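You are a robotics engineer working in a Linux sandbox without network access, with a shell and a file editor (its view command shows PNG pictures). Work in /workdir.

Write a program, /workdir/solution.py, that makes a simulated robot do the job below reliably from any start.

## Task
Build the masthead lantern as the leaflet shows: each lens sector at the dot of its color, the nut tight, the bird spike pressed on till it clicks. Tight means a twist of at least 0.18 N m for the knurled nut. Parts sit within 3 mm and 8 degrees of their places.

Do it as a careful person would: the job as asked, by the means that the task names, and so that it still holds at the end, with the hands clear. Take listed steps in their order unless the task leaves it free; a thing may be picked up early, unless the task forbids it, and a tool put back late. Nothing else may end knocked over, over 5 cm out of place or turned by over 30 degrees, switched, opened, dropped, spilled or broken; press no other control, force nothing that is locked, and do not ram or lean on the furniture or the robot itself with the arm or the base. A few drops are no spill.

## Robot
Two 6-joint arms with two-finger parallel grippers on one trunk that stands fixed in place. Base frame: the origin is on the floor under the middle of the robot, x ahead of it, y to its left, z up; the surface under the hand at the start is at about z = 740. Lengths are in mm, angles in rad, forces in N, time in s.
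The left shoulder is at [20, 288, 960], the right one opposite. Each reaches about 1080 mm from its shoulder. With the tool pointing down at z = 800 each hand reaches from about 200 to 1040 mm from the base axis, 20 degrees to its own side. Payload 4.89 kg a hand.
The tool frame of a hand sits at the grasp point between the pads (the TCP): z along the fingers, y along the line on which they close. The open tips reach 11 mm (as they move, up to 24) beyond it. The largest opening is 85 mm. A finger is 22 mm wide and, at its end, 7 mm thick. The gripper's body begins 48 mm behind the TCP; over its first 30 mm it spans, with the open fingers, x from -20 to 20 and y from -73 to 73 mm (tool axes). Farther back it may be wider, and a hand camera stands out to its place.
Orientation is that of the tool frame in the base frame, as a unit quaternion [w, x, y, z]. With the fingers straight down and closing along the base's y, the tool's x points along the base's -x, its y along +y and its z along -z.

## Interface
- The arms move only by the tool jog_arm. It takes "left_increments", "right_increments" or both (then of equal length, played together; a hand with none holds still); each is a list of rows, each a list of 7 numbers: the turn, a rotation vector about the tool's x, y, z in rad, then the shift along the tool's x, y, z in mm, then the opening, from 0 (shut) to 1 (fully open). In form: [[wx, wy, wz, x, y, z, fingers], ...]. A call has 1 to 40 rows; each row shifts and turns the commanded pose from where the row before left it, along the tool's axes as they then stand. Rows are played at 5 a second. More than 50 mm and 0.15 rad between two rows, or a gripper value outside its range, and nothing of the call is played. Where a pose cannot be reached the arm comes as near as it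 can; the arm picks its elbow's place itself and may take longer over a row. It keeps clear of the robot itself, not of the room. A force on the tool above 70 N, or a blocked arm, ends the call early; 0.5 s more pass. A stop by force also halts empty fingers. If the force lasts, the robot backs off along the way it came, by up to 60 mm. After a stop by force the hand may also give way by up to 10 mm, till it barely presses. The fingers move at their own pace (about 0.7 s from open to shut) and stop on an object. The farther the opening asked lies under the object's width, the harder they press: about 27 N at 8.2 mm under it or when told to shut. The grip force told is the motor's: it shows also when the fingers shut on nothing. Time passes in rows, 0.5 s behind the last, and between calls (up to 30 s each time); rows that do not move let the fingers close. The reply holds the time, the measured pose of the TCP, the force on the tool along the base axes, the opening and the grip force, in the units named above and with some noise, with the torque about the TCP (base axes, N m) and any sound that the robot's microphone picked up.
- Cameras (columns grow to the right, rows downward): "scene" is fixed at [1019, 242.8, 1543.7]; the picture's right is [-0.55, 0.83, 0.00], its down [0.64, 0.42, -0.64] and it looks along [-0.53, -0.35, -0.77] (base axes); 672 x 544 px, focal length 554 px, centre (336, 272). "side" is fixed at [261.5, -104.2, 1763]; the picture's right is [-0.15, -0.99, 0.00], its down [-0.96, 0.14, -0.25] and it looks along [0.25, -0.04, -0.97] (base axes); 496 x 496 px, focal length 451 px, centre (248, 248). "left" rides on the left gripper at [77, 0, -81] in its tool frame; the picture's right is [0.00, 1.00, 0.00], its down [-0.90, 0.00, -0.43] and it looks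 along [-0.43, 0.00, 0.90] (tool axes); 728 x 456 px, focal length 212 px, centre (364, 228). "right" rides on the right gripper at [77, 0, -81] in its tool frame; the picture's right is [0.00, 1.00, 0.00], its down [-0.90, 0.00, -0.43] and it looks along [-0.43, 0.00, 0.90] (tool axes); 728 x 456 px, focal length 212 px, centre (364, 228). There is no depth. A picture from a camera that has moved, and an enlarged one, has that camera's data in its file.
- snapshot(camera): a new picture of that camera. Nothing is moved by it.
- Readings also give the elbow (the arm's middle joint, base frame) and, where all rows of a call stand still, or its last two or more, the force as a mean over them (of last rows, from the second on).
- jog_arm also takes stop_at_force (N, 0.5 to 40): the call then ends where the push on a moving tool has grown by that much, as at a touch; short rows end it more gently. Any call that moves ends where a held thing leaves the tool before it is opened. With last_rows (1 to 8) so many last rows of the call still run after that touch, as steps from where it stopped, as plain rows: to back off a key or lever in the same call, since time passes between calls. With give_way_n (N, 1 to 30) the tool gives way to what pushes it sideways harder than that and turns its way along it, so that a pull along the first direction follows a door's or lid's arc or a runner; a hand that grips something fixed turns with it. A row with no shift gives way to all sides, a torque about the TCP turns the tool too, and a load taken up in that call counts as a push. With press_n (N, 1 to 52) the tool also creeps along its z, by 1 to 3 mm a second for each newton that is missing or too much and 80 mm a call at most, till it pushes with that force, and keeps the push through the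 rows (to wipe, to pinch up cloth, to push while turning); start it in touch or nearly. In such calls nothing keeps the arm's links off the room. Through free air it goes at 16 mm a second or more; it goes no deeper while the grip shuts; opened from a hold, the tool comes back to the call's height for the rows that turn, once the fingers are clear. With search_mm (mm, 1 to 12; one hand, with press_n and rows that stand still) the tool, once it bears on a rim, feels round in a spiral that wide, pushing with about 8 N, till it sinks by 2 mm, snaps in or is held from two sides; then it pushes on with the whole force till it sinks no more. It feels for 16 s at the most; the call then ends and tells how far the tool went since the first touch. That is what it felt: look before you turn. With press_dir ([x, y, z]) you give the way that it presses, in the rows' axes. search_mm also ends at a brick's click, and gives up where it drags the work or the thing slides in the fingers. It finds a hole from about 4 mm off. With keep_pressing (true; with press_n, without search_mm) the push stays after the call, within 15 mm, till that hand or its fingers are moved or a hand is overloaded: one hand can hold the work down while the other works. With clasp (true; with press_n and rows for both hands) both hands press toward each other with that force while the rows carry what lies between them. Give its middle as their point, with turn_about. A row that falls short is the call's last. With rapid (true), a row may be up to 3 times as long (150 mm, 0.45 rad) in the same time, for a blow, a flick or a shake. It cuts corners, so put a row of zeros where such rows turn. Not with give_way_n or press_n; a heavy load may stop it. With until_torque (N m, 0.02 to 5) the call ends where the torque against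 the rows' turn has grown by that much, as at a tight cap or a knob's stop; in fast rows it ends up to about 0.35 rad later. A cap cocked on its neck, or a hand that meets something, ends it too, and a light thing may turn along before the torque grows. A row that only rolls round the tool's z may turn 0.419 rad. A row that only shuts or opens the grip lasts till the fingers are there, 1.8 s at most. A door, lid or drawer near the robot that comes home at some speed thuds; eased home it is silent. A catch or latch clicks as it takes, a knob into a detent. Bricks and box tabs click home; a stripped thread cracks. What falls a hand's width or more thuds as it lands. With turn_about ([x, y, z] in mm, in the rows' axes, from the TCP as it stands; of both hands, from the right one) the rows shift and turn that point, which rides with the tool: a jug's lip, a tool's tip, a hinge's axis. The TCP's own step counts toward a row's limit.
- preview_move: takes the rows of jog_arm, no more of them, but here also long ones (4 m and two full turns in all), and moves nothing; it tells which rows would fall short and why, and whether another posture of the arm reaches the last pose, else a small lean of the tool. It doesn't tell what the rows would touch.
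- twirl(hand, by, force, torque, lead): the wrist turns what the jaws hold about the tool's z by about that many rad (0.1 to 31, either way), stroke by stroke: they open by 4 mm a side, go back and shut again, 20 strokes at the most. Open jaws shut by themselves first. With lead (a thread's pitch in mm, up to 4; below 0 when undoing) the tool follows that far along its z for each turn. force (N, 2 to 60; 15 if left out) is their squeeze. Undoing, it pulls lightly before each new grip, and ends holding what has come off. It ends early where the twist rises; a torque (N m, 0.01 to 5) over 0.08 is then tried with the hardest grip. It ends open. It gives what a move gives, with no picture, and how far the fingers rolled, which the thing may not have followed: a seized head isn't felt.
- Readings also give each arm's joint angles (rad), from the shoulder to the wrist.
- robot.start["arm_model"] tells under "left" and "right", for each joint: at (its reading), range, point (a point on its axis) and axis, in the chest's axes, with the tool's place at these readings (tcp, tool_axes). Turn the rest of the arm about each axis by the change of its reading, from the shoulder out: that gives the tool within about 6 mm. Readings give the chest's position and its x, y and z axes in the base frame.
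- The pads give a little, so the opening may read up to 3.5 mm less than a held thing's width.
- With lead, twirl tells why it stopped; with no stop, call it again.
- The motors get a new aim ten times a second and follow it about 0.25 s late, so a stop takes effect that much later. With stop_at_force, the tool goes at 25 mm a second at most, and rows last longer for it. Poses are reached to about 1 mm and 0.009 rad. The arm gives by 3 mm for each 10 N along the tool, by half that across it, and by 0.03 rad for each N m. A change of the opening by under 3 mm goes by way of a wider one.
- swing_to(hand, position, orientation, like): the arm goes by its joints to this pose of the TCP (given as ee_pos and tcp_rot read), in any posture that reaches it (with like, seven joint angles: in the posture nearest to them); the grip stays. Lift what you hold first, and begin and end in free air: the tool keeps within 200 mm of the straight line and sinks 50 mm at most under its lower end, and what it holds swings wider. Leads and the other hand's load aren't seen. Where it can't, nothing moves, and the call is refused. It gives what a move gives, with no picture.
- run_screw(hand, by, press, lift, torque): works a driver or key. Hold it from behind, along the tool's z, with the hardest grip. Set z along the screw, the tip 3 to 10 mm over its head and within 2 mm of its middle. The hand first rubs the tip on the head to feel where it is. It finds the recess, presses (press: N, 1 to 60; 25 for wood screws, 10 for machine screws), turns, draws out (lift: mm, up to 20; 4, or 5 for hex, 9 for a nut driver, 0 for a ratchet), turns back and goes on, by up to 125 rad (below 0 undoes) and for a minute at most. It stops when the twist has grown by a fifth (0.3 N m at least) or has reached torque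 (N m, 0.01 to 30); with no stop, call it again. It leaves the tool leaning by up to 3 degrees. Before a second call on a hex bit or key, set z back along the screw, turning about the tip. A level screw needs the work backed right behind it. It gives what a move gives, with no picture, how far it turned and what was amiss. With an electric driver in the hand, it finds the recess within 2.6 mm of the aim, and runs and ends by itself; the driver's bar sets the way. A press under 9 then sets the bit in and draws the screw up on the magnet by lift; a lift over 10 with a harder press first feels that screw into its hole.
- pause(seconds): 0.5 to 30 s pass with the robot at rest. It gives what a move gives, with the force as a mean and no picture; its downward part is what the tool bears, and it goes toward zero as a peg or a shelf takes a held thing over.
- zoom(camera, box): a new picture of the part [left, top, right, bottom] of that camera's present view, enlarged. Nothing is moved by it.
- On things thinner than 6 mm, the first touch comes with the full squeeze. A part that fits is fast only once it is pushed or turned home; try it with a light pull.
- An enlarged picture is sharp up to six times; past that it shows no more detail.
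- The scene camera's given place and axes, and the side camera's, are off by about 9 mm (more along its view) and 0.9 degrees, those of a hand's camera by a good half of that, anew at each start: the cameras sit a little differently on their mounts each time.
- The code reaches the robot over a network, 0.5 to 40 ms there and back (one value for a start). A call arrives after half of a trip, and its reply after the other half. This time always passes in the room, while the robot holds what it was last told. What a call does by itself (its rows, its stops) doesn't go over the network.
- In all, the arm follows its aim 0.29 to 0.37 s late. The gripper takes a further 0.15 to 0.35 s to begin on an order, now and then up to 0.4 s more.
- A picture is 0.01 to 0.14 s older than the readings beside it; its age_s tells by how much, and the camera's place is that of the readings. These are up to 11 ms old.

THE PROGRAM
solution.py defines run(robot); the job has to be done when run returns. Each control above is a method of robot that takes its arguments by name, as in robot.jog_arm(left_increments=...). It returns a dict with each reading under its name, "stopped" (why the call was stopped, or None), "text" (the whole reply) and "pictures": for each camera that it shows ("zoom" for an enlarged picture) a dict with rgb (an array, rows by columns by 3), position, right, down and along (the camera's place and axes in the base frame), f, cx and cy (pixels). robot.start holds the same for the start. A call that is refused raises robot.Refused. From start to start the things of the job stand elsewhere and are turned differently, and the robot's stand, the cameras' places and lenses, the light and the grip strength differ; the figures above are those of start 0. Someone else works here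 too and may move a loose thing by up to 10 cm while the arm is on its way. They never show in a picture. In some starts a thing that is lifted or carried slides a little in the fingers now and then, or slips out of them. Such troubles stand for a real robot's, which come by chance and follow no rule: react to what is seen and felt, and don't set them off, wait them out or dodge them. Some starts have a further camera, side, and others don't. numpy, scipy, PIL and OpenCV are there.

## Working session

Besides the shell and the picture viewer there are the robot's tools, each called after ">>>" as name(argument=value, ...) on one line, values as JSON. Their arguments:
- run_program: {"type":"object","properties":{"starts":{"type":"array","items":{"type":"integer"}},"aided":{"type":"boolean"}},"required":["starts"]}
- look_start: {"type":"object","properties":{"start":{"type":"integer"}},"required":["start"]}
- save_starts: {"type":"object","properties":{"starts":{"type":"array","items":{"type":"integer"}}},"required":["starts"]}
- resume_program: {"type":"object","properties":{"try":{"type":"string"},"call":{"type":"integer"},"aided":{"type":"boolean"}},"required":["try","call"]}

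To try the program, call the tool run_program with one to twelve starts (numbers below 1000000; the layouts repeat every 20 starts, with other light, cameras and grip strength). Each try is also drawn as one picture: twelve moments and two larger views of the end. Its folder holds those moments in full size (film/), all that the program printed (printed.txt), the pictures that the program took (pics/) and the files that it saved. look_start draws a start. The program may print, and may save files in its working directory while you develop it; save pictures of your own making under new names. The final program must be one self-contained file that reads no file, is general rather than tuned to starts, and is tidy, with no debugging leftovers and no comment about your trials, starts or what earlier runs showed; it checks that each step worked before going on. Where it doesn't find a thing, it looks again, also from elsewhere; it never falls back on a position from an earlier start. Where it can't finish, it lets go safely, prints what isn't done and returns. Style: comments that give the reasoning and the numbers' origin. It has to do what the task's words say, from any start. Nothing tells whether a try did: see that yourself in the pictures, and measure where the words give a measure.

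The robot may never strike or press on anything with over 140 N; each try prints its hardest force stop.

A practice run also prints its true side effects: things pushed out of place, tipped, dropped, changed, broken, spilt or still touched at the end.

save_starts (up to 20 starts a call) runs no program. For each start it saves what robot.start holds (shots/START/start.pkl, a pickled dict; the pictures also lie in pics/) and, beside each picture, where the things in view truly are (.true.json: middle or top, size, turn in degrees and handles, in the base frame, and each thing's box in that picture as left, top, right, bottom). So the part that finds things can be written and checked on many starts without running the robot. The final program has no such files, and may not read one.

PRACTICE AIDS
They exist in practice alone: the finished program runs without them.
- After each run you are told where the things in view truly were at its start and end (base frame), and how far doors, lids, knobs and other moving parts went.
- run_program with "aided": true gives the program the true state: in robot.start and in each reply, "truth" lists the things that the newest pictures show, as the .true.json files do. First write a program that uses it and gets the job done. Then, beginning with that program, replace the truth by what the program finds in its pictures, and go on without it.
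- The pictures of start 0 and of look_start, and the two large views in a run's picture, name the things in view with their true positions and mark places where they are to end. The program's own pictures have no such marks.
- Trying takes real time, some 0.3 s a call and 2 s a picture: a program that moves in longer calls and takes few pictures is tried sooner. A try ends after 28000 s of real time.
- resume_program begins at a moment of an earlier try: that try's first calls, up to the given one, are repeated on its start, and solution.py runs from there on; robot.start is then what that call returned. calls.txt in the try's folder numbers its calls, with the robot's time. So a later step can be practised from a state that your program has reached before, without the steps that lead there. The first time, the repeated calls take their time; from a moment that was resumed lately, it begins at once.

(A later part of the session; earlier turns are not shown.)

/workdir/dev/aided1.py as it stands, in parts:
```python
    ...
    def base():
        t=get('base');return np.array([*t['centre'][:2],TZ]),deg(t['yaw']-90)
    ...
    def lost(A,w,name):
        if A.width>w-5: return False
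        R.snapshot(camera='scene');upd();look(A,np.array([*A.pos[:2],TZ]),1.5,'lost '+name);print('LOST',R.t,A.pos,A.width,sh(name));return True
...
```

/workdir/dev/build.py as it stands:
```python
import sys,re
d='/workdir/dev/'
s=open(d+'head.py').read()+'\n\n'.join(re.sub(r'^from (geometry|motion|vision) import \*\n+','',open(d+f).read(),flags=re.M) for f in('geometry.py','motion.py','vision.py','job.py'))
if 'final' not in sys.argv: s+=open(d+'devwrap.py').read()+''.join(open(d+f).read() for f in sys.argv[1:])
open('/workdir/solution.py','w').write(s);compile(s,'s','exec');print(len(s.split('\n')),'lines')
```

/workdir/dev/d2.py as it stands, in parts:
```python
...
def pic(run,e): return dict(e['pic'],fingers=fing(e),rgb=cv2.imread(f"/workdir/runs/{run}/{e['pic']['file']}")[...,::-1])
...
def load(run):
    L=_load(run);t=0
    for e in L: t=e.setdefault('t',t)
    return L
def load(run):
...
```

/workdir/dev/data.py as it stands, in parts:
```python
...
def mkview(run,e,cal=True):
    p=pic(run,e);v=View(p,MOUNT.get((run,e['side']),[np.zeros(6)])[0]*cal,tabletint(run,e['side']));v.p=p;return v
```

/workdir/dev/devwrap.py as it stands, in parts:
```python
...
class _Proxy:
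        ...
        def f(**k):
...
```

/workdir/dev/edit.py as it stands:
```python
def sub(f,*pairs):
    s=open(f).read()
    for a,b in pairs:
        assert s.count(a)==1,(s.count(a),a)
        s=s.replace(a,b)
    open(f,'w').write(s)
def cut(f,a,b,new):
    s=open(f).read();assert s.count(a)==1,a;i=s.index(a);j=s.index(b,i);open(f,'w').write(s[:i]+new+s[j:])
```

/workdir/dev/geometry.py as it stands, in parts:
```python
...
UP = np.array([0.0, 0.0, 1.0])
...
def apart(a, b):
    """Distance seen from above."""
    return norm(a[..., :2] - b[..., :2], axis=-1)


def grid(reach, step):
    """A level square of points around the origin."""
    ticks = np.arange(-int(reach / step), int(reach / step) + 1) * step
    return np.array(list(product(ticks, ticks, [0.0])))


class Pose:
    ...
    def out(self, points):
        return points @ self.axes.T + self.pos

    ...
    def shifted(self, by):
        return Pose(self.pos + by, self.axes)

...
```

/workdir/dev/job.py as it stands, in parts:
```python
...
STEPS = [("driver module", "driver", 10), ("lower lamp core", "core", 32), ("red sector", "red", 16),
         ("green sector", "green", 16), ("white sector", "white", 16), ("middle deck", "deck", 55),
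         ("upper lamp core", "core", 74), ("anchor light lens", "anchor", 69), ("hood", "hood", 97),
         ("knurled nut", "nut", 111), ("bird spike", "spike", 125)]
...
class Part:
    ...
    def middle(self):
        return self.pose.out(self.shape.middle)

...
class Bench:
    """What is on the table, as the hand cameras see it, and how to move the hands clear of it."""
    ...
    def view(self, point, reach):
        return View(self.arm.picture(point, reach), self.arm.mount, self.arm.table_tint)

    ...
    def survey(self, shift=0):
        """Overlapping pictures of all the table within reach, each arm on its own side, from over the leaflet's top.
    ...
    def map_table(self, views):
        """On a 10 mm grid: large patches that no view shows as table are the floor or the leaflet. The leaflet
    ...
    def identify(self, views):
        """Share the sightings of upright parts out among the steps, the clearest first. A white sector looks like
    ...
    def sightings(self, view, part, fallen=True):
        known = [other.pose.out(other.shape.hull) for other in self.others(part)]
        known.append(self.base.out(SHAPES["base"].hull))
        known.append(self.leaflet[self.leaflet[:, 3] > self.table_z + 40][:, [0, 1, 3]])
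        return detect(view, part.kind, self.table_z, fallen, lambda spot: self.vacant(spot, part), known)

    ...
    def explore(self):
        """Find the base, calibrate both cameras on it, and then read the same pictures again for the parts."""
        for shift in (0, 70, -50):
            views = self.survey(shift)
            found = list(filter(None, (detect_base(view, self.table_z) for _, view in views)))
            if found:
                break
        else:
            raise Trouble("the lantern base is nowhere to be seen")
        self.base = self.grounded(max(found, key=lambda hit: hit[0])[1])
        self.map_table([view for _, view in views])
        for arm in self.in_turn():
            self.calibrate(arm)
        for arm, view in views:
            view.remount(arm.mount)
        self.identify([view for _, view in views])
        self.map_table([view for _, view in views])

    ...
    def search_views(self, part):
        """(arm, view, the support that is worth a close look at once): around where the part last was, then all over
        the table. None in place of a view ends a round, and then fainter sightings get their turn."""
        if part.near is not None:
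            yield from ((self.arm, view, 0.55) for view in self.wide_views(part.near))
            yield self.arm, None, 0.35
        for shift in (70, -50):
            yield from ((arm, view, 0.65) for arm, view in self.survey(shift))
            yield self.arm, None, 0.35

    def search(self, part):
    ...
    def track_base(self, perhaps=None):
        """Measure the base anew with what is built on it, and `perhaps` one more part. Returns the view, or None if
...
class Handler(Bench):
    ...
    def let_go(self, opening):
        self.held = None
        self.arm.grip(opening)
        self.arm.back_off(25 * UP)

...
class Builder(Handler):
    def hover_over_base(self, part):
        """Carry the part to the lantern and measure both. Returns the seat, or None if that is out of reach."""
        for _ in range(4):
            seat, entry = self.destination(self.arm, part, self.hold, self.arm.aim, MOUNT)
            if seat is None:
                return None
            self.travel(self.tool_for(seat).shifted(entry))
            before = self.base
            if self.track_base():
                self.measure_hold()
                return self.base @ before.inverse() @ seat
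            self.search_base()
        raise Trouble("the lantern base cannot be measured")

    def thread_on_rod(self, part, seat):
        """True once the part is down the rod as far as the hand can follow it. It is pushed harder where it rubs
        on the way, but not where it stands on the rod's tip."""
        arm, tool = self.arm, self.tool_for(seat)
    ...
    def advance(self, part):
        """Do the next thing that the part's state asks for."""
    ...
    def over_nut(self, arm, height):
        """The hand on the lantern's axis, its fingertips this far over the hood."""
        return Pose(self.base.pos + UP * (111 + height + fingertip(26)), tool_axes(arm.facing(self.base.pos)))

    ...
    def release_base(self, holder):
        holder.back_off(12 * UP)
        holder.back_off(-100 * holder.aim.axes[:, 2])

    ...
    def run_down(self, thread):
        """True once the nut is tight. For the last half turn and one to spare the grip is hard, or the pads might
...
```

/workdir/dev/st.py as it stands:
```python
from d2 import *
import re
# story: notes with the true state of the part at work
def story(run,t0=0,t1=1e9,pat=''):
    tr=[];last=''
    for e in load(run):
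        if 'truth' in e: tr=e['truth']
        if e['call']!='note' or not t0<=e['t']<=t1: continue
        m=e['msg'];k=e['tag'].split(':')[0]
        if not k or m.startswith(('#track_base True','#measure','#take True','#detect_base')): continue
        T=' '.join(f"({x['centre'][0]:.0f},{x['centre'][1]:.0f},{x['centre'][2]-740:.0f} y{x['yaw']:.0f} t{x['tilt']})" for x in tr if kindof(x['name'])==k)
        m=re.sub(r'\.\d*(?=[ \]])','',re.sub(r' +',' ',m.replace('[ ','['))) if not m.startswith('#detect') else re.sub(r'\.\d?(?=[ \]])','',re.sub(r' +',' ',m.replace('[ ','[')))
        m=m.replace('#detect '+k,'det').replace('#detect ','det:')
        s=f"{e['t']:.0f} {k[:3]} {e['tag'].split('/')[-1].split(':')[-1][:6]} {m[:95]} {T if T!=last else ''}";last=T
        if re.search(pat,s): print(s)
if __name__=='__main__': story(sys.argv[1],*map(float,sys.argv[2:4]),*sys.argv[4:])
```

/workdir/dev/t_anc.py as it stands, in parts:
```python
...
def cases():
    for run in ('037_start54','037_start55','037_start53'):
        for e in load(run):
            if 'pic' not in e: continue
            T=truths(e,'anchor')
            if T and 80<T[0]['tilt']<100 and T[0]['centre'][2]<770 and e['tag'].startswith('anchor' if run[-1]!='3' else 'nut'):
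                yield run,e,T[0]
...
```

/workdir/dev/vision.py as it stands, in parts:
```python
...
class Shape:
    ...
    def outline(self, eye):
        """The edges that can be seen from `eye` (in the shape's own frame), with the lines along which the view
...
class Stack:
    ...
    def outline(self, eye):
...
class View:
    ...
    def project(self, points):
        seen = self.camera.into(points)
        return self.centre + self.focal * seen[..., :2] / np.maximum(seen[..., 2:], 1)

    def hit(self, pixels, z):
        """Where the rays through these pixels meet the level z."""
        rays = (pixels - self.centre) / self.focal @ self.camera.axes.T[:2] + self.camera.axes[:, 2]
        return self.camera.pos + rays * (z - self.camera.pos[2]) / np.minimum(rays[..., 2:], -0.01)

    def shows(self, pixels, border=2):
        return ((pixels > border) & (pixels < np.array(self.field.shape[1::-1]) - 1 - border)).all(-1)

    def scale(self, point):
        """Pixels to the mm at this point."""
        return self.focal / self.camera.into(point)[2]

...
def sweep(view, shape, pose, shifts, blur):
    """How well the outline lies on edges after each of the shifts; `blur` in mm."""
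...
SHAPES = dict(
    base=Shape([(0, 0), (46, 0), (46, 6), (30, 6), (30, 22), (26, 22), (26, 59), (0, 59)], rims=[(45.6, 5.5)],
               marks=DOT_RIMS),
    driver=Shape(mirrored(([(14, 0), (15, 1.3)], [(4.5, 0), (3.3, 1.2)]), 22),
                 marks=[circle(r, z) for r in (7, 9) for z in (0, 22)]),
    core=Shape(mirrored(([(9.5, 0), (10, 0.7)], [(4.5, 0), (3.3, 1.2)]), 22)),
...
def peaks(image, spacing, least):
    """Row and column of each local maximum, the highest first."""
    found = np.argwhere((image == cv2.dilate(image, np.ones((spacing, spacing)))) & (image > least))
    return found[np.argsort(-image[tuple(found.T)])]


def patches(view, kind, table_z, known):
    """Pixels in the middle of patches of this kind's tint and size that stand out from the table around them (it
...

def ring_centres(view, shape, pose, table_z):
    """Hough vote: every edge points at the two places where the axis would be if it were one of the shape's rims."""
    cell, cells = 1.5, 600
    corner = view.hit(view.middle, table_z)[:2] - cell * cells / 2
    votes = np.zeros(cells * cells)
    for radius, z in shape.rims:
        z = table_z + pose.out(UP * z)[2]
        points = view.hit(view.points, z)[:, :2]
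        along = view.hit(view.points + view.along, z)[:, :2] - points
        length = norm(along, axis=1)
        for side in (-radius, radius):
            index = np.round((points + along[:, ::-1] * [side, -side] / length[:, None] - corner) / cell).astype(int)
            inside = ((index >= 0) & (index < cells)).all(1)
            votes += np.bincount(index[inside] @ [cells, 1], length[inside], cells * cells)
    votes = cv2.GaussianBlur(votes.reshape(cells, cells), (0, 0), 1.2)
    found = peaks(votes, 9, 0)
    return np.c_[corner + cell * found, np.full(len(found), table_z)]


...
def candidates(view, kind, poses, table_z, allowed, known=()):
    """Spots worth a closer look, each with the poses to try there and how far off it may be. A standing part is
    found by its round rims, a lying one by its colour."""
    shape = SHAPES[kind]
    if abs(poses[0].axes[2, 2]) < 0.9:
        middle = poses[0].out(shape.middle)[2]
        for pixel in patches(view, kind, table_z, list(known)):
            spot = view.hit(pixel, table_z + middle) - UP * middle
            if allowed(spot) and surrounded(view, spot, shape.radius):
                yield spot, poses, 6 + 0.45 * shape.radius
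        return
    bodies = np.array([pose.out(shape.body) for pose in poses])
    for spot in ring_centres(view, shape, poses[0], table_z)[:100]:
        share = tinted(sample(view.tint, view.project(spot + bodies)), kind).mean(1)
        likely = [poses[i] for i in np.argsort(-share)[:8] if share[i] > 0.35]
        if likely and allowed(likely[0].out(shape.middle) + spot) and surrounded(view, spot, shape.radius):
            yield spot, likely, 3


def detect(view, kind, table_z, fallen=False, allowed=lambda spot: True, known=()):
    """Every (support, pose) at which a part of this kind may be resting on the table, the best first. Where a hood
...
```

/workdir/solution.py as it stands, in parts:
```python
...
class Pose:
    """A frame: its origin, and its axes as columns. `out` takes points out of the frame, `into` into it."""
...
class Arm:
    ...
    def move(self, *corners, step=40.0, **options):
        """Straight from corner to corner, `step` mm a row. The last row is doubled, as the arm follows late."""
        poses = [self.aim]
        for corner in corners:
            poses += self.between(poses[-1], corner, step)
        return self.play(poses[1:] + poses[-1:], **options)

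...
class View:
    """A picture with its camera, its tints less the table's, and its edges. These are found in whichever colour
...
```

View /workdir/v/a.png

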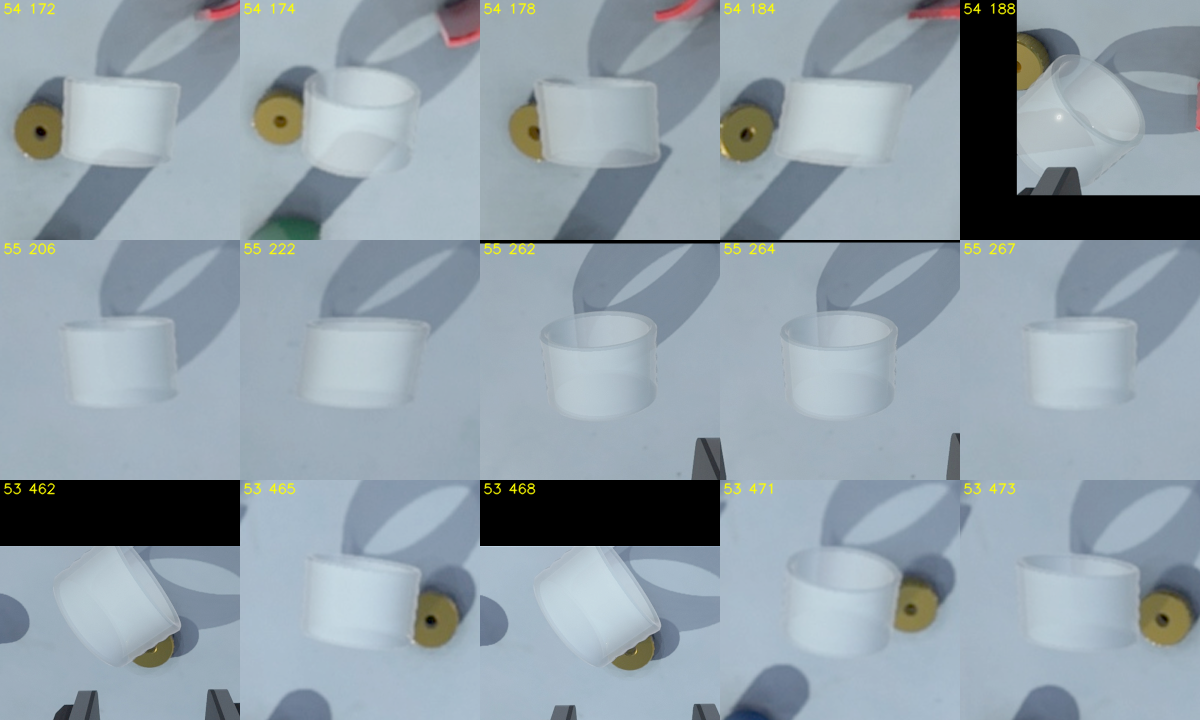

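```bash
cd /workdir/dev; python - <<'E'
from edit import *
sub('vision.py',('''def ring_centres(view''','''def outlines(view, shape, poses, table_z):
    """Spots all over the view at which the outline, in one of these poses, lies best on edges."""
    centre = view.hit(view.middle, table_z)
    shifts = grid(min(view.middle[0] / view.scale(centre), 220), 4)
    side = round(np.sqrt(len(shifts)))
    scores = np.max([sweep(view, shape, pose.shifted(centre), shifts, 2.5) for pose in poses], axis=0)
    return centre + shifts[peaks(scores.reshape(side, side), 7, 0.1) @ [side, 1]]


def ring_centres(view'''),
('''    found by its round rims, a lying one by its colour."""''','''    found by its round rims, a lying one by its colour, and the clear anchor lens, which has none, by its outline."""'''),
('''        middle = poses[0].out(shape.middle)[2]
        for pixel in patches(view, kind, table_z, list(known)):
            spot = view.hit(pixel, table_z + middle) - UP * middle
            if allowed''','''        middle = poses[0].out(shape.middle)[2]
        spots = (outlines(view, shape, poses[:18], table_z) if kind == "anchor" else
                 view.hit(patches(view, kind, table_z, list(known)), table_z + middle) - UP * middle)
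        for spot in spots:
            if allowed'''))
E
cat > t_anc2.py <<'E'
from t_anc import *
import time
cnt={}
for run,e,T in cases():
    v=mkview(run,e);c=np.array(T['centre'])
    others=np.array([t['centre'] for t in e['truth'] if 'anchor' not in t['name']] or [[0,0,0]])
    inview=v.shows(v.project(c),30)
    cnt[run,inview]=cnt.get((run,inview),0)+1
    if cnt[run,inview]>(12 if inview else 5): continue
    t0=time.time();f=detect(v,'anchor',740,True,lambda s:apart(others,s).min()>22 and s[0]<700)
    print(run[-2:],round(e['t']),inview,'%.1fs'%(time.time()-t0),[(round(s,2),round(apart(p.out(SHAPES['anchor'].middle),c))) for s,p in f[:3]])
E
python t_anc2.py
```

```text
54 172 True 2.2s [(np.float64(0.55), 1), (np.float64(0.42), 61)]
54 174 True 2.2s [(np.float64(0.39), 184)]
54 178 True 2.1s [(np.float64(0.56), 0)]
54 181 False 2.0s [(np.float64(0.38), 58)]
54 184 True 2.1s [(np.float64(0.45), 1)]
54 188 True 1.4s [(np.float64(0.59), 0)]
54 192 True 2.0s [(np.float64(0.51), 1), (np.float64(0.47), 226)]
54 195 False 2.2s [(np.float64(0.34), 331), (np.float64(0.33), 378), (np.float64(0.33), 373)]
54 198 False 1.5s [(np.float64(0.39), 392)]
54 201 False 1.6s []
54 204 False 2.0s []
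54 238 True 2.2s [(np.float64(0.57), 187), (np.float64(0.56), 319), (np.float64(0.56), 269)]
54 241 True 2.1s [(np.float64(0.48), 191), (np.float64(0.47), 163), (np.float64(0.47), 276)]
54 262 True 2.1s [(np.float64(0.55), 135), (np.float64(0.54), 139), (np.float64(0.53), 180)]
54 265 True 2.0s []
54 684 True 2.1s [(np.float64(0.57), 0), (np.float64(0.34), 63)]
54 688 True 2.1s [(np.float64(0.63), 0), (np.float64(0.59), 200), (np.float64(0.56), 233)]
55 178 False 2.1s []
55 181 False 2.2s [(np.float64(0.53), 522), (np.float64(0.52), 432), (np.float64(0.51), 406)]
55 185 False 2.1s [(np.float64(0.42), 542), (np.float64(0.42), 539), (np.float64(0.41), 542)]
55 188 False 2.2s [(np.float64(0.3), 493), (np.float64(0.3), 490)]
55 192 False 2.2s []
55 206 True 2.1s [(np.float64(0.65), 0), (np.float64(0.31), 46)]
55 222 True 2.2s [(np.float64(0.47), 1), (np.float64(0.31), 106)]
55 262 True 1.3s [(np.float64(0.61), 1)]
55 264 True 1.3s [(np.float64(0.6), 1)]
55 267 True 2.1s [(np.float64(0.62), 0), (np.float64(0.34), 47)]
55 269 True 2.0s [(np.float64(0.57), 156), (np.float64(0.51), 170), (np.float64(0.47), 109)]
55 272 True 2.0s [(np.float64(0.61), 1), (np.float64(0.45), 171), (np.float64(0.31), 190)]
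55 274 True 2.0s [(np.float64(0.62), 0)]
55 278 True 1.2s [(np.float64(0.62), 0)]
55 281 True 2.1s [(np.float64(0.54), 1)]
55 284 True 2.1s [(np.float64(0.65), 0), (np.float64(0.32), 46), (np.float64(0.3), 39)]
55 299 True 2.2s [(np.float64(0.48), 1)]
53 462 True 1.5s [(np.float64(0.65), 0)]
53 465 True 2.2s [(np.float64(0.58), 0), (np.float64(0.44), 83)]
53 468 True 1.2s [(np.float64(0.66), 0)]
53 471 True 2.1s [(np.float64(0.42), 81), (np.float64(0.4), 107), (np.float64(0.37), 105)]
53 473 True 2.0s [(np.float64(0.62), 0)]
53 476 False 2.1s [(np.float64(0.36), 273)]
53 479 True 2.1s [(np.float64(0.43), 123), (np.float64(0.34), 154), (np.float64(0.32), 99)]
53 482 False 2.1s [(np.float64(0.43), 620), (np.float64(0.35), 225), (np.float64(0.34), 389)]
53 485 False 2.1s [(np.float64(0.31), 350)]
53 488 False 1.4s []
53 492 False 1.2s []
53 505 True 2.0s [(np.float64(0.38), 126), (np.float64(0.37), 108), (np.float64(0.36), 145)]
53 528 True 2.0s [(np.float64(0.43), 167), (np.float64(0.4), 71), (np.float64(0.38), 131)]
53 537 True 2.0s [(np.float64(0.52), 1)]
```

```bash
cd /workdir/dev; cat > x_flip.py <<'E'

TRIALS = [(7, 0), (9, 0), (7, 0), (7, 0)]
_exp = experiment
def experiment(R, B):
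    _withdraw = B.withdraw; B.withdraw = lambda: None
    _exp(R, B)
    hood = B.parts[8]; true_tilt = hood.tilt
    try:
        for tilt in (lambda pose: np.pi - true_tilt(pose), true_tilt):
            hood.tilt = tilt; hood.tries = 20; B.failed_grips = []
            while not (hood.pose and not B.held and tilt(hood.pose) < 0.1):
                with suppress(Dropped): B.advance(hood)
            print('X flipped')
    except Trouble as e: print('X', e)
    _withdraw()
E
python build.py x_drop.py x_flip.py
```

```text
1888 lines
```

>>> run_program(starts=[54,55,56], aided=true)

```text
start 54: the program ran to its end; ended at 510 s after 286 calls; force stops 0; side effects: none; picture: runs/038_start54/film.png
truly, at the start (base frame, mm): lantern base middle [418.0, 109.0, 807.0], turned 99.0 degrees; red lens sector middle [295.0, 21.0, 762.0], turned 53.0 degrees; green lens sector middle [424.0, -67.0, 762.0], turned -165.0 degrees; white lens sector middle [251.0, -262.0, 762.0], turned -82.0 degrees; driver module middle [429.0, 204.0, 751.0], turned -92.0 degrees; lamp core middle [485.0, 254.0, 751.0], turned 179.0 degrees; lamp core middle [366.0, -219.0, 751.0], turned -136.0 degrees; middle deck middle [343.0, 239.0, 749.0], turned 122.0 degrees; anchor light lens middle [385.0, -151.0, 756.0], turned 95.0 degrees; lantern hood middle [611.0, 303.0, 747.0], turned -43.0 degrees; knurled nut middle [358.0, -66.0, 746.0], turned 174.0 degrees; bird spike middle [440.0, -303.0, 766.0], turned 74.0 degrees; leaflet middle [760.0, -2.0, 873.0], turned -97.0 degrees
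truly, at the end (base frame, mm): lantern base middle [418.0, 109.0, 807.0], turned 99.0 degrees; red lens sector middle [295.0, 21.0, 762.0], turned 53.0 degrees; green lens sector middle [474.0, -14.0, 746.0], turned 5.0 degrees; white lens sector middle [251.0, -262.0, 762.0], turned -82.0 degrees; driver module middle [429.0, 204.0, 751.0], turned -92.0 degrees; lamp core middle [485.0, 254.0, 751.0], turned 179.0 degrees; lamp core middle [366.0, -219.0, 751.0], turned -136.0 degrees; middle deck middle [343.0, 239.0, 749.0], turned 122.0 degrees; anchor light lens middle [345.0, 5.0, 757.0], turned 169.0 degrees; lantern hood middle [536.0, -40.0, 747.0], turned -84.0 degrees; knurled nut middle [431.0, -80.0, 745.0], turned 114.0 degrees; bird spike middle [440.0, -303.0, 766.0], turned 74.0 degrees
t 510 cpu 56 pics 82

start 55: the program ran to its end; ended at 453 s after 263 calls; force stops 0; side effects: none; picture: runs/038_start55/film.png
truly, at the start (base frame, mm): lantern base middle [581.0, 29.0, 807.0], turned 73.0 degrees; red lens sector middle [292.0, 249.0, 762.0], turned 31.0 degrees; green lens sector middle [426.0, 75.0, 762.0], turned 36.0 degrees; white lens sector middle [298.0, -175.0, 762.0], turned 120.0 degrees; driver module middle [486.0, 122.0, 751.0], turned 103.0 degrees; lamp core middle [374.0, 50.0, 751.0], turned -94.0 degrees; lamp core middle [506.0, 224.0, 751.0], turned -146.0 degrees; middle deck middle [304.0, 395.0, 749.0], turned 170.0 degrees; anchor light lens middle [455.0, -258.0, 756.0], turned -76.0 degrees; lantern hood middle [339.0, 174.0, 747.0], turned 100.0 degrees; knurled nut middle [470.0, -137.0, 746.0], turned -77.0 degrees; bird spike middle [383.0, -112.0, 766.0], turned -164.0 degrees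; leaflet middle [777.0, 112.0, 873.0], turned -98.0 degrees
truly, at the end (base frame, mm): lantern base middle [581.0, 29.0, 807.0], turned 73.0 degrees; red lens sector middle [292.0, 249.0, 762.0], turned 31.0 degrees; green lens sector middle [469.0, 81.0, 746.0], turned 113.0 degrees; white lens sector middle [298.0, -175.0, 762.0], turned 120.0 degrees; driver module middle [487.0, 123.0, 751.0], turned 103.0 degrees; lamp core middle [311.0, 36.0, 751.0], turned 143.0 degrees; lamp core middle [506.0, 224.0, 751.0], turned -146.0 degrees; middle deck middle [304.0, 395.0, 749.0], turned 170.0 degrees; anchor light lens middle [512.0, -108.0, 756.0], turned -72.0 degrees; lantern hood middle [342.0, 151.0, 747.0], turned 85.0 degrees; knurled nut middle [167.0, -94.0, 52.0], turned 166.0 degrees; bird spike middle [383.0, -112.0, 766.0], turned -164.0 degrees
t 453 cpu 43 pics 77

start 56: the program ran to its end; ended at 411 s after 225 calls; force stops 0; side effects: none; picture: runs/038_start56/film.png
truly, at the start (base frame, mm): lantern base middle [495.0, 263.0, 807.0], turned -13.0 degrees; red lens sector middle [261.0, 233.0, 762.0], turned 13.0 degrees; green lens sector middle [377.0, 71.0, 762.0], turned 120.0 degrees; white lens sector middle [297.0, -78.0, 762.0], turned -161.0 degrees; driver module middle [471.0, 453.0, 751.0], turned -153.0 degrees; lamp core middle [271.0, 314.0, 751.0], turned -76.0 degrees; lamp core middle [383.0, -153.0, 751.0], turned 116.0 degrees; middle deck middle [365.0, 356.0, 749.0], turned -155.0 degrees; anchor light lens middle [401.0, -6.0, 756.0], turned 14.0 degrees; lantern hood middle [345.0, 237.0, 747.0], turned -118.0 degrees; knurled nut middle [475.0, -66.0, 746.0], turned 144.0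 degrees; bird spike middle [536.0, -157.0, 766.0], turned 33.0 degrees; leaflet middle [746.0, 33.0, 873.0], turned -92.0 degrees
truly, at the end (base frame, mm): lantern base middle [495.0, 263.0, 807.0], turned -13.0 degrees; red lens sector middle [261.0, 233.0, 762.0], turned 13.0 degrees; green lens sector middle [360.0, 72.0, 746.0], turned 26.0 degrees; white lens sector middle [297.0, -78.0, 762.0], turned -161.0 degrees; driver module middle [471.0, 453.0, 751.0], turned -153.0 degrees; lamp core middle [271.0, 314.0, 751.0], turned -76.0 degrees; lamp core middle [383.0, -153.0, 751.0], turned 116.0 degrees; middle deck middle [365.0, 356.0, 749.0], turned -155.0 degrees; anchor light lens middle [438.0, 95.0, 757.0], turned -65.0 degrees; lantern hood middle [478.0, -28.0, 747.0], turned -75.0 degrees; knurled nut middle [342.0, 128.0, 745.0], turned 103.0 degrees; bird spike middle [536.0, -157.0, 766.0], turned 33.0 degrees
t 411 cpu 48 pics 53
```

```bash
cd /workdir/dev; python dg.py 038; python st.py 038_start54 150 600 'X |slipped|plan|take' | cut -c1-140;  python st.py 038_start55 380 600 'hoo' | cut -c1-140; python st.py 038_start56 300 600 'hoo' | cut -c1-140
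```

```text
start54 t510 ancx4 hoox2 | 165anc:SLIP 187anc:raise90 222anc:X ok 244nut:SLIP 350:X the knurled nut is nowhere to be seen 373anc:SLIP 387anc:X ok 408anc:SLIP 421anc:X ok 421hoo:raise180 463:X flipped 463hoo:raise180 505:X flipped | 
start55 t453 ancx3 hoox2 | 168anc:SLIP 182anc:X ok 204nut:SLIP 307:X the knurled nut is nowhere to be seen 331anc:SLIP 345anc:X ok 366anc:SLIP 378anc:X ok 378hoo:raise180 414:X flipped 414hoo:raise180 446:X flipped | 
start56 t411 ancx3 hoox3 | 168anc:SLIP 182anc:X ok 200nut:SLIP 212nut:X ok 234anc:SLIP 248anc:X ok 269anc:SLIP 282anc:X ok 282hoo:raise180 321:X flipped 321hoo:raise180 349hoo:SLIP 361hoo:raise180 404:X flipped | 
165 anc  The anchor light lens slipped from the fingers. (365,-27,26 y80 t90)
187 anc fetch #plan right [359 -27 776] [-10 30] w68 tilt90 raise 
222 anc  X ok 
222 nut fetch #plan right [357 -67 766] [33 0] w42 tilt0 mount 
244 nut  The knurled nut slipped from the fingers. 
350 anc fetch #plan right [540 -11 777] [28 0] w68 tilt0 mount 
373 anc  The anchor light lens slipped from the fingers. (379,-102,17 y-123 t180)
387 anc  X ok 
387 anc fetch #plan right [378 -103 777] [28 0] w68 tilt0 mount 
408 anc  The anchor light lens slipped from the fingers. (345,5,17 y169 t180)
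421 anc  X ok 
421 hoo fetch #plan right [611 295 762] [90 45] w74 tilt180 raise (611,303,7 y-43 t0)
463 hoo fetch #plan right [552 28 762] [-120 45] w74 tilt180 raise 
385 hoo sighti det 0.82 [339 174 740 ] y0 zz1.00 (339,174,7 y100 t0)
414 hoo sighti det 0.70 [621 -197 754 ] y180 zz-1.00; 0.51 [619 -197 740 ] y0 zz1.00 (621,-198,7 y135 t180)
414 hoo fetch #plan right [614 -198 762] [-0 45] w74 tilt180 raise 
420 hoo sighti det 0.74 [621 -197 754 ] y180 zz-1.00; 0.51 [619 -197 740 ] y0 zz1.00 
446 hoo sighti det 0.85 [341 150 740 ] y0 zz1.00 (342,151,7 y85 t0)
321 hoo sighti det 0.74 [515 14 754 ] y180 zz-1.00; 0.46 [515 13 740 ] y0 zz1.00 (515,14,7 y170 t180)
321 hoo fetch #plan right [519 21 762] [-120 45] w74 tilt180 raise 
332 hoo sighti det 0.75 [515 14 754 ] y180 zz-1.00; 0.49 [515 16 740 ] y0 zz1.00 
349 hoo  The hood slipped from the fingers. (521,12,7 y163 t180)
357 hoo sighti det 0.59 [521 12 754 ] y180 zz-1.00; 0.58 [521 12 740 ] y0 zz1.00 
361 hoo sighti det 0.73 [520 12 754 ] y180 zz-1.00; 0.49 [518 11 740 ] y0 zz1.00 
361 hoo fetch #plan right [525 18 762] [-120 45] w74 tilt180 raise 
372 hoo sighti det 0.72 [520 12 754 ] y180 zz-1.00; 0.47 [521 14 740 ] y0 zz1.00 
404 hoo sighti det 0.89 [477 -27 740 ] y0 zz1.00 (478,-28,7 y-75 t0)
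```

```bash
cd /workdir/dev; python - <<'E'
from edit import *
sub('job.py',("""            yield from ((arm, view, 0.65) for arm, view in self.survey(shift))
            yield self.arm, None, 0.35
""","""            views = self.survey(shift)
            self.take_stock([view for _, view in views], part)
            yield from ((arm, view, 0.65) for arm, view in views)
            yield self.arm, None, 0.35

    def take_stock(self, views, lost):
        \"\"\"Place the other parts anew: the lost one may have knocked one of them away and be where that was.\"\"\"
        for other in self.others(lost):
            other.pose, other.near = None, other.middle
        self.identify(views)
        lost.pose = None
"""))
E
cat > t_stock.py <<'E'
from d2 import *
import re
run='038_start54';L=load(run);S0=[e for e in L if 'pic' in e and e['tag'].startswith(':survey')][:12]
S=[e for e in L if 'pic' in e and e['tag'].startswith('nut') and 'survey' in e['tag']][:12];ms={e['side']:(e['mount'],e['tint']) for e in S[::-1]}
ms={s:next((e['mount'],e['tint']) for e in S if e['side']==s) for s in ms}
idn=[e for e in L if e['call']=='note' and e['msg'].startswith('#identify')][0]
B=Bench.__new__(Bench);B.parts=[Part(*s) for s in STEPS];B.base=Pose(*idn['base']);B.table_z=B.base.pos[2];B.held=None
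V=[View(pic(run,e),*ms[e['side']]) for e in S0];B.map_table(V);B.identify(V);B.map_table(V)
V=[mkview(run,e) for e in S];nut=B.parts[9];nut.pose=None
show=lambda:sorted([(round(s,2),p.pos.round().tolist()) for v in V for s,p in B.sightings(v,nut)],reverse=True)[:2]
print('before',show());B.take_stock(V,nut);print('after',show());print([(p.kind,p.pose and p.middle.round().tolist()[:2]) for p in B.parts])
E
python t_stock.py; python build.py final; cd ..; awk 'length>120{print FNR": "length}' solution.py; grep -nE "start [0-9]|trial|run [0-9]|truth|TODO|debug|open\(" solution.py; sed -n 1,60p solution.py
```

```text
before [(np.float64(0.43), [431.0, -74.0, 753.0])]
after [(np.float64(0.74), [430.0, -79.0, 740.0]), (np.float64(0.44), [431.0, -74.0, 753.0])]
[('driver', [429.0, 203.0]), ('core', [484.0, 253.0]), ('red', [294.0, 21.0]), ('green', None), ('white', [250.0, -262.0]), ('deck', [343.0, 239.0]), ('core', [366.0, -219.0]), ('anchor', [540.0, -11.0]), ('hood', [611.0, 302.0]), ('nut', None), ('spike', [440.0, -303.0])]
1770 lines
"""Build the masthead lantern.

The two hand cameras do all the seeing. They survey the table, are calibrated on the three dots of the lantern's base,
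and then measure every part before it is gripped, again in the fingers, and again where it was put. The program keeps
a picture of the table in mind and always does the next thing that the first unfinished step asks for, so a part that
has been moved, has slipped or has toppled is simply found again, stood up if need be, and brought back.

Lengths are in mm, angles in rad and forces in N, in the robot's base frame unless said otherwise. The sizes of the
parts and of the gripper were measured from pictures and by touch.
"""
from contextlib import suppress
from dataclasses import dataclass
from functools import cache
from itertools import islice, product

import cv2
import numpy as np
from scipy.optimize import least_squares
from scipy.spatial import cKDTree
from scipy.spatial.transform import Rotation


class Trouble(Exception):
    """A step cannot be done, and trying again would not help."""


class Blocked(Trouble):
    """An arm did not get where it was sent."""


class Dropped(Exception):
    """The part is no longer between the fingers."""


# ---------------------------------------------------------------------------------------------------------------------
# Geometry
# ---------------------------------------------------------------------------------------------------------------------

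UP = np.array([0.0, 0.0, 1.0])
deg = np.radians
norm = np.linalg.norm


def spin(vector):
    return Rotation.from_rotvec(vector).as_matrix()


def rotvec(matrix):
    return Rotation.from_matrix(matrix).as_rotvec()


def heading(angle):
    return np.array([np.cos(angle), np.sin(angle), 0.0])


def wrap(angle):
    return (angle + np.pi) % (2 * np.pi) - np.pi


def apart(a, b):
```

```bash
cd /workdir/dev; python - <<'E'
from edit import *
sub('job.py',("""            self.track_base()
            self.arm.opening = opening
            self.arm.move(self.over_nut(self.arm, 25), step=20)
            tight = self.run_down(thread)
            self.let_go(opening)
            self.release_base(holder)
""","""            try:
                self.track_base()
                self.arm.opening = opening
                self.arm.move(self.over_nut(self.arm, 25), step=20)
                tight = self.run_down(thread)
            finally:
                self.let_go(opening)
                self.release_base(holder)
"""))
E
timeout 500 python fake.py 2>&1 | tail -20 | cut -c1-120; python build.py final; cp ../solution.py final_v1.py; md5sum ../solution.py
```

```text
0 [ 440. -131.] r r r r r r r r r r r rows 1458 1s 
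1 [554. 111.] r r r r r r r r l l r rows 1498 5s 
2 [ 455. -189.] r r r r r r r l l l r rows 1538 5s 
3 [571. 155.] r r r(red) l(green) l l l l l l r rows 1568 5s 
4 [348.  14.] r r r r r r r r r r r rows 1497 5s 
5 [508. -64.] r r r r r r r r r r r rows 1494 4s 
6 [285. 187.] r r r r r r r r r r l rows 1542 2s 
7 [ 484. -179.] r r r r r r r r r r r rows 1424 4s 
8 [508.  44.] r r r r(green) r r r r l l r rows 1570 6s 
9 [538. -13.] r r r r r r r r r r r rows 1436 5s 
10 [625. 303.] l l l l r* l l l l l l l rows 1706 5s 
11 [526. -40.] r r r r r r r r r r r rows 1474 5s 
12 [303. -25.] r r r r l l l l l(hood) l r rows 1664 5s 
13 [645. -71.] r r r r r r r r r r r rows 1482 7s 
14 [418. 109.] r r r r l l l l l l l rows 1487 4s 
15 [581.  29.] r r r r r r r r r r r rows 1445 7s 
16 [495. 263.] l r r r l l l l l l r rows 1636 5s 
17 [544. 173.] r r l l l l l l l l r rows 1630 6s 
18 [515. 174.] r r r r r r r r r r r rows 1531 6s 
19 [669. -20.] r r r r r* r r r r r r r rows 1597 1s 
1772 lines
94778a7ffba00b15d676625d4e5028c1  ../solution.py
```

>>> run_program(starts=[1013,2034,3055,4076,5097,6118])

```text
start 1013: the program ran to its end; ended at 813 s after 376 calls; force stops 0; side effects: none; picture: runs/039_start1013/film.png
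truly, at the start (base frame, mm): lantern base middle [645.0, -71.0, 807.0], turned 4.0 degrees; red lens sector middle [492.0, 52.0, 762.0], turned -143.0 degrees; green lens sector middle [402.0, -224.0, 762.0], turned -33.0 degrees; white lens sector middle [433.0, -399.0, 762.0], turned 9.0 degrees; driver module middle [555.0, 112.0, 751.0], turned 173.0 degrees; lamp core middle [601.0, 61.0, 751.0], turned -96.0 degrees; lamp core middle [581.0, -165.0, 751.0], turned 52.0 degrees; middle deck middle [632.0, 175.0, 749.0], turned -123.0 degrees; anchor light lens middle [548.0, -318.0, 756.0], turned 140.0 degrees; lantern hood middle [490.0, -39.0, 747.0], turned 63.0 degrees; knurled nut middle [678.0, -189.0, 746.0], turned -104.0 degrees; bird spike middle [660.0, -360.0, 766.0], turned 115.0 degrees; leaflet middle [899.0, -1.0, 873.0], turned -80.0 degrees
truly, at the end (base frame, mm): lantern base middle [645.0, -71.0, 807.0], turned 4.0 degrees; red lens sector middle [662.0, -81.0, 778.0], turned -30.0 degrees; green lens sector middle [630.0, -83.0, 778.0], turned -142.0 degrees; white lens sector middle [644.0, -53.0, 778.0], turned 96.0 degrees; driver module middle [645.0, -71.0, 761.0], turned 148.0 degrees; lamp core middle [646.0, -71.0, 783.0], turned -99.0 degrees; lamp core middle [646.0, -71.0, 825.0], turned 59.0 degrees; middle deck middle [646.0, -71.0, 804.0], turned -144.0 degrees; anchor light lens middle [645.0, -71.0, 825.0], turned 163.0 degrees; lantern hood middle [645.0, -71.0, 844.0], turned 55.0 degrees; knurled nut middle [645.0, -71.0, 856.0], turned -173.0 degrees; bird spike middle [645.0, -71.0, 891.0], turned 142.0 degrees
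The lantern is built, the nut is tight and the bird spike is on.

start 2034: the program ran to its end; ended at 526 s after 304 calls; force stops 0; side effects: none; picture: runs/039_start2034/film.png
truly, at the start (base frame, mm): lantern base middle [418.0, 109.0, 807.0], turned 99.0 degrees; red lens sector middle [295.0, 21.0, 762.0], turned 53.0 degrees; green lens sector middle [424.0, -67.0, 762.0], turned -165.0 degrees; white lens sector middle [251.0, -262.0, 762.0], turned -82.0 degrees; driver module middle [429.0, 204.0, 751.0], turned -92.0 degrees; lamp core middle [485.0, 254.0, 751.0], turned 179.0 degrees; lamp core middle [366.0, -219.0, 751.0], turned -136.0 degrees; middle deck middle [343.0, 239.0, 749.0], turned 122.0 degrees; anchor light lens middle [385.0, -151.0, 756.0], turned 95.0 degrees; lantern hood middle [611.0, 303.0, 747.0], turned -43.0 degrees; knurled nut middle [358.0, -66.0, 746.0], turned 174.0 degrees; bird spike middle [440.0, -303.0, 766.0], turned 74.0 degrees; leaflet middle [760.0, -2.0, 873.0], turned -97.0 degrees
truly, at the end (base frame, mm): lantern base middle [336.0, 130.0, 807.0], turned 104.0 degrees; red lens sector middle [343.0, 149.0, 778.0], turned 71.0 degrees; green lens sector middle [373.0, 102.0, 757.0], turned 128.0 degrees; white lens sector middle [316.0, 127.0, 784.0], turned -172.0 degrees; driver module middle [336.0, 131.0, 761.0], turned -105.0 degrees; lamp core middle [336.0, 130.0, 783.0], turned -142.0 degrees; lamp core middle [366.0, -219.0, 751.0], turned -136.0 degrees; middle deck middle [343.0, 239.0, 749.0], turned 122.0 degrees; anchor light lens middle [385.0, -151.0, 756.0], turned 95.0 degrees; lantern hood middle [611.0, 303.0, 747.0], turned -43.0 degrees; knurled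 nut middle [358.0, -66.0, 746.0], turned 174.0 degrees; bird spike middle [440.0, -303.0, 766.0], turned 74.0 degrees
Stopped: the green sector is nowhere to be seen.
Not in place: green sector, middle deck, upper lamp core, anchor light lens, hood, knurled nut, bird spike

start 3055: the program ran to its end; ended at 819 s after 386 calls; force stops 0; side effects: none; picture: runs/039_start3055/film.png
truly, at the start (base frame, mm): lantern base middle [581.0, 29.0, 807.0], turned 73.0 degrees; red lens sector middle [292.0, 249.0, 762.0], turned 31.0 degrees; green lens sector middle [426.0, 75.0, 762.0], turned 36.0 degrees; white lens sector middle [298.0, -175.0, 762.0], turned 120.0 degrees; driver module middle [486.0, 122.0, 751.0], turned 103.0 degrees; lamp core middle [374.0, 50.0, 751.0], turned -94.0 degrees; lamp core middle [506.0, 224.0, 751.0], turned -146.0 degrees; middle deck middle [304.0, 395.0, 749.0], turned 170.0 degrees; anchor light lens middle [455.0, -258.0, 756.0], turned -76.0 degrees; lantern hood middle [339.0, 174.0, 747.0], turned 100.0 degrees; knurled nut middle [470.0, -137.0, 746.0], turned -77.0 degrees; bird spike middle [383.0, -112.0, 766.0], turned -164.0 degrees; leaflet middle [777.0, 112.0, 873.0], turned -98.0 degrees
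truly, at the end (base frame, mm): lantern base middle [581.0, 29.0, 807.0], turned 73.0 degrees; red lens sector middle [596.0, 41.0, 778.0], turned 39.0 degrees; green lens sector middle [587.0, 10.0, 778.0], turned -72.0 degrees; white lens sector middle [564.0, 35.0, 778.0], turned 163.0 degrees; driver module middle [581.0, 29.0, 761.0], turned 82.0 degrees; lamp core middle [581.0, 29.0, 825.0], turned -108.0 degrees; lamp core middle [581.0, 29.0, 783.0], turned 172.0 degrees; middle deck middle [581.0, 29.0, 804.0], turned 134.0 degrees; anchor light lens middle [581.0, 29.0, 825.0], turned -51.0 degrees; lantern hood middle [580.0, 29.0, 844.0], turned 74.0 degrees; knurled nut middle [581.0, 29.0, 856.0], turned -167.0 degrees; bird spike middle [581.0, 29.0, 891.0], turned -162.0 degrees
The lantern is built, the nut is tight and the bird spike is on.

start 4076: the program ran to its end; ended at 1745 s after 524 calls; force stops 0; side effects: none; picture: runs/039_start4076/film.png
truly, at the start (base frame, mm): lantern base middle [495.0, 263.0, 807.0], turned -13.0 degrees; red lens sector middle [261.0, 233.0, 762.0], turned 13.0 degrees; green lens sector middle [377.0, 71.0, 762.0], turned 120.0 degrees; white lens sector middle [297.0, -78.0, 762.0], turned -161.0 degrees; driver module middle [471.0, 453.0, 751.0], turned -153.0 degrees; lamp core middle [271.0, 314.0, 751.0], turned -76.0 degrees; lamp core middle [383.0, -153.0, 751.0], turned 116.0 degrees; middle deck middle [365.0, 356.0, 749.0], turned -155.0 degrees; anchor light lens middle [401.0, -6.0, 756.0], turned 14.0 degrees; lantern hood middle [345.0, 237.0, 747.0], turned -118.0 degrees; knurled nut middle [475.0, -66.0, 746.0], turned 144.0 degrees; bird spike middle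 [536.0, -157.0, 766.0], turned 33.0 degrees; leaflet middle [746.0, 33.0, 873.0], turned -92.0 degrees
truly, at the end (base frame, mm): lantern base middle [497.0, 260.0, 807.0], turned -17.0 degrees; red lens sector middle [509.0, 245.0, 778.0], turned -51.0 degrees; green lens sector middle [477.0, 255.0, 778.0], turned -163.0 degrees; white lens sector middle [502.0, 278.0, 778.0], turned 74.0 degrees; driver module middle [497.0, 260.0, 761.0], turned 163.0 degrees; lamp core middle [496.0, 261.0, 783.0], turned -93.0 degrees; lamp core middle [496.0, 260.0, 825.0], turned 155.0 degrees; middle deck middle [496.0, 260.0, 804.0], turned -174.0 degrees; anchor light lens middle [496.0, 261.0, 825.0], turned 42.0 degrees; lantern hood middle [496.0, 261.0, 844.0], turned -117.0 degrees; knurled nut middle [497.0, 260.0, 856.0], turned -14.0 degrees; bird spike middle [536.0, -157.0, 766.0], turned 33.0 degrees
The knurled nut slipped from the fingers.
The knurled nut slipped from the fingers.
The knurled nut slipped from the fingers.
Stopped: the nut does not get tight.
Not in place: bird spike

start 5097: the program ran to its end; ended at 824 s after 380 calls; force stops 0; side effects: none; picture: runs/039_start5097/film.png
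truly, at the start (base frame, mm): lantern base middle [544.0, 173.0, 807.0], turned 107.0 degrees; red lens sector middle [408.0, 58.0, 762.0], turned -120.0 degrees; green lens sector middle [500.0, -79.0, 762.0], turned -6.0 degrees; white lens sector middle [362.0, -165.0, 762.0], turned -86.0 degrees; driver module middle [384.0, -87.0, 751.0], turned -65.0 degrees; lamp core middle [468.0, 45.0, 751.0], turned 154.0 degrees; lamp core middle [314.0, -106.0, 751.0], turned -77.0 degrees; middle deck middle [599.0, 326.0, 749.0], turned -74.0 degrees; anchor light lens middle [457.0, -206.0, 756.0], turned -6.0 degrees; lantern hood middle [406.0, 158.0, 747.0], turned 34.0 degrees; knurled nut middle [549.0, -32.0, 746.0], turned -34.0 degrees; bird spike middle [534.0, -295.0, 766.0], turned -13.0 degrees; leaflet middle [770.0, -66.0, 873.0], turned -89.0 degrees
truly, at the end (base frame, mm): lantern base middle [543.0, 173.0, 807.0], turned 107.0 degrees; red lens sector middle [549.0, 192.0, 778.0], turned 73.0 degrees; green lens sector middle [558.0, 161.0, 778.0], turned -39.0 degrees; white lens sector middle [526.0, 168.0, 778.0], turned -163.0 degrees; driver module middle [543.0, 173.0, 761.0], turned -55.0 degrees; lamp core middle [543.0, 173.0, 783.0], turned 170.0 degrees; lamp core middle [543.0, 173.0, 825.0], turned -38.0 degrees; middle deck middle [543.0, 173.0, 804.0], turned -86.0 degrees; anchor light lens middle [543.0, 173.0, 825.0], turned 22.0 degrees; lantern hood middle [544.0, 173.0, 844.0], turned 39.0 degrees; knurled nut middle [543.0, 173.0, 856.0], turned -98.0 degrees; bird spike middle [543.0, 173.0, 891.0], turned 28.0 degrees
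The lantern is built, the nut is tight and the bird spike is on.

start 6118: the program ran to its end; ended at 680 s after 381 calls; force stops 0; side effects: none; picture: runs/039_start6118/film.png
truly, at the start (base frame, mm): lantern base middle [515.0, 174.0, 807.0], turned 147.0 degrees; red lens sector middle [315.0, -47.0, 762.0], turned -62.0 degrees; green lens sector middle [248.0, 18.0, 762.0], turned 73.0 degrees; white lens sector middle [294.0, -147.0, 762.0], turned 156.0 degrees; driver module middle [298.0, 266.0, 751.0], turned -91.0 degrees; lamp core middle [460.0, 334.0, 751.0], turned 171.0 degrees; lamp core middle [323.0, 18.0, 751.0], turned 81.0 degrees; middle deck middle [348.0, 398.0, 749.0], turned -147.0 degrees; anchor light lens middle [409.0, -68.0, 756.0], turned 125.0 degrees; lantern hood middle [390.0, 119.0, 747.0], turned -91.0 degrees; knurled nut middle [468.0, 5.0, 746.0], turned -44.0 degrees; bird spike middle [582.0, -176.0, 766.0], turned -143.0 degrees; leaflet middle [761.0, 54.0, 873.0], turned -86.0 degrees
truly, at the end (base frame, mm): lantern base middle [515.0, 174.0, 807.0], turned 147.0 degrees; red lens sector middle [507.0, 191.0, 778.0], turned 113.0 degrees; green lens sector middle [463.0, -23.0, 746.0], turned 91.0 degrees; white lens sector middle [294.0, -147.0, 762.0], turned 156.0 degrees; driver module middle [515.0, 174.0, 761.0], turned -109.0 degrees; lamp core middle [460.0, 334.0, 751.0], turned 171.0 degrees; lamp core middle [515.0, 174.0, 783.0], turned 72.0 degrees; middle deck middle [348.0, 398.0, 749.0], turned -147.0 degrees; anchor light lens middle [409.0, -68.0, 756.0], turned 125.0 degrees; lantern hood middle [390.0, 119.0, 747.0], turned -91.0 degrees; knurled nut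 middle [472.0, 6.0, 746.0], turned -42.0 degrees; bird spike middle [582.0, -176.0, 766.0], turned -143.0 degrees
The green sector slipped from the fingers.
The green sector slipped from the fingers.
The green sector slipped from the fingers.
The green sector slipped from the fingers.
Stopped: the green sector could not be put in place.
Not in place: green sector, white sector, middle deck, upper lamp core, anchor light lens, hood, knurled nut, bird spike
```

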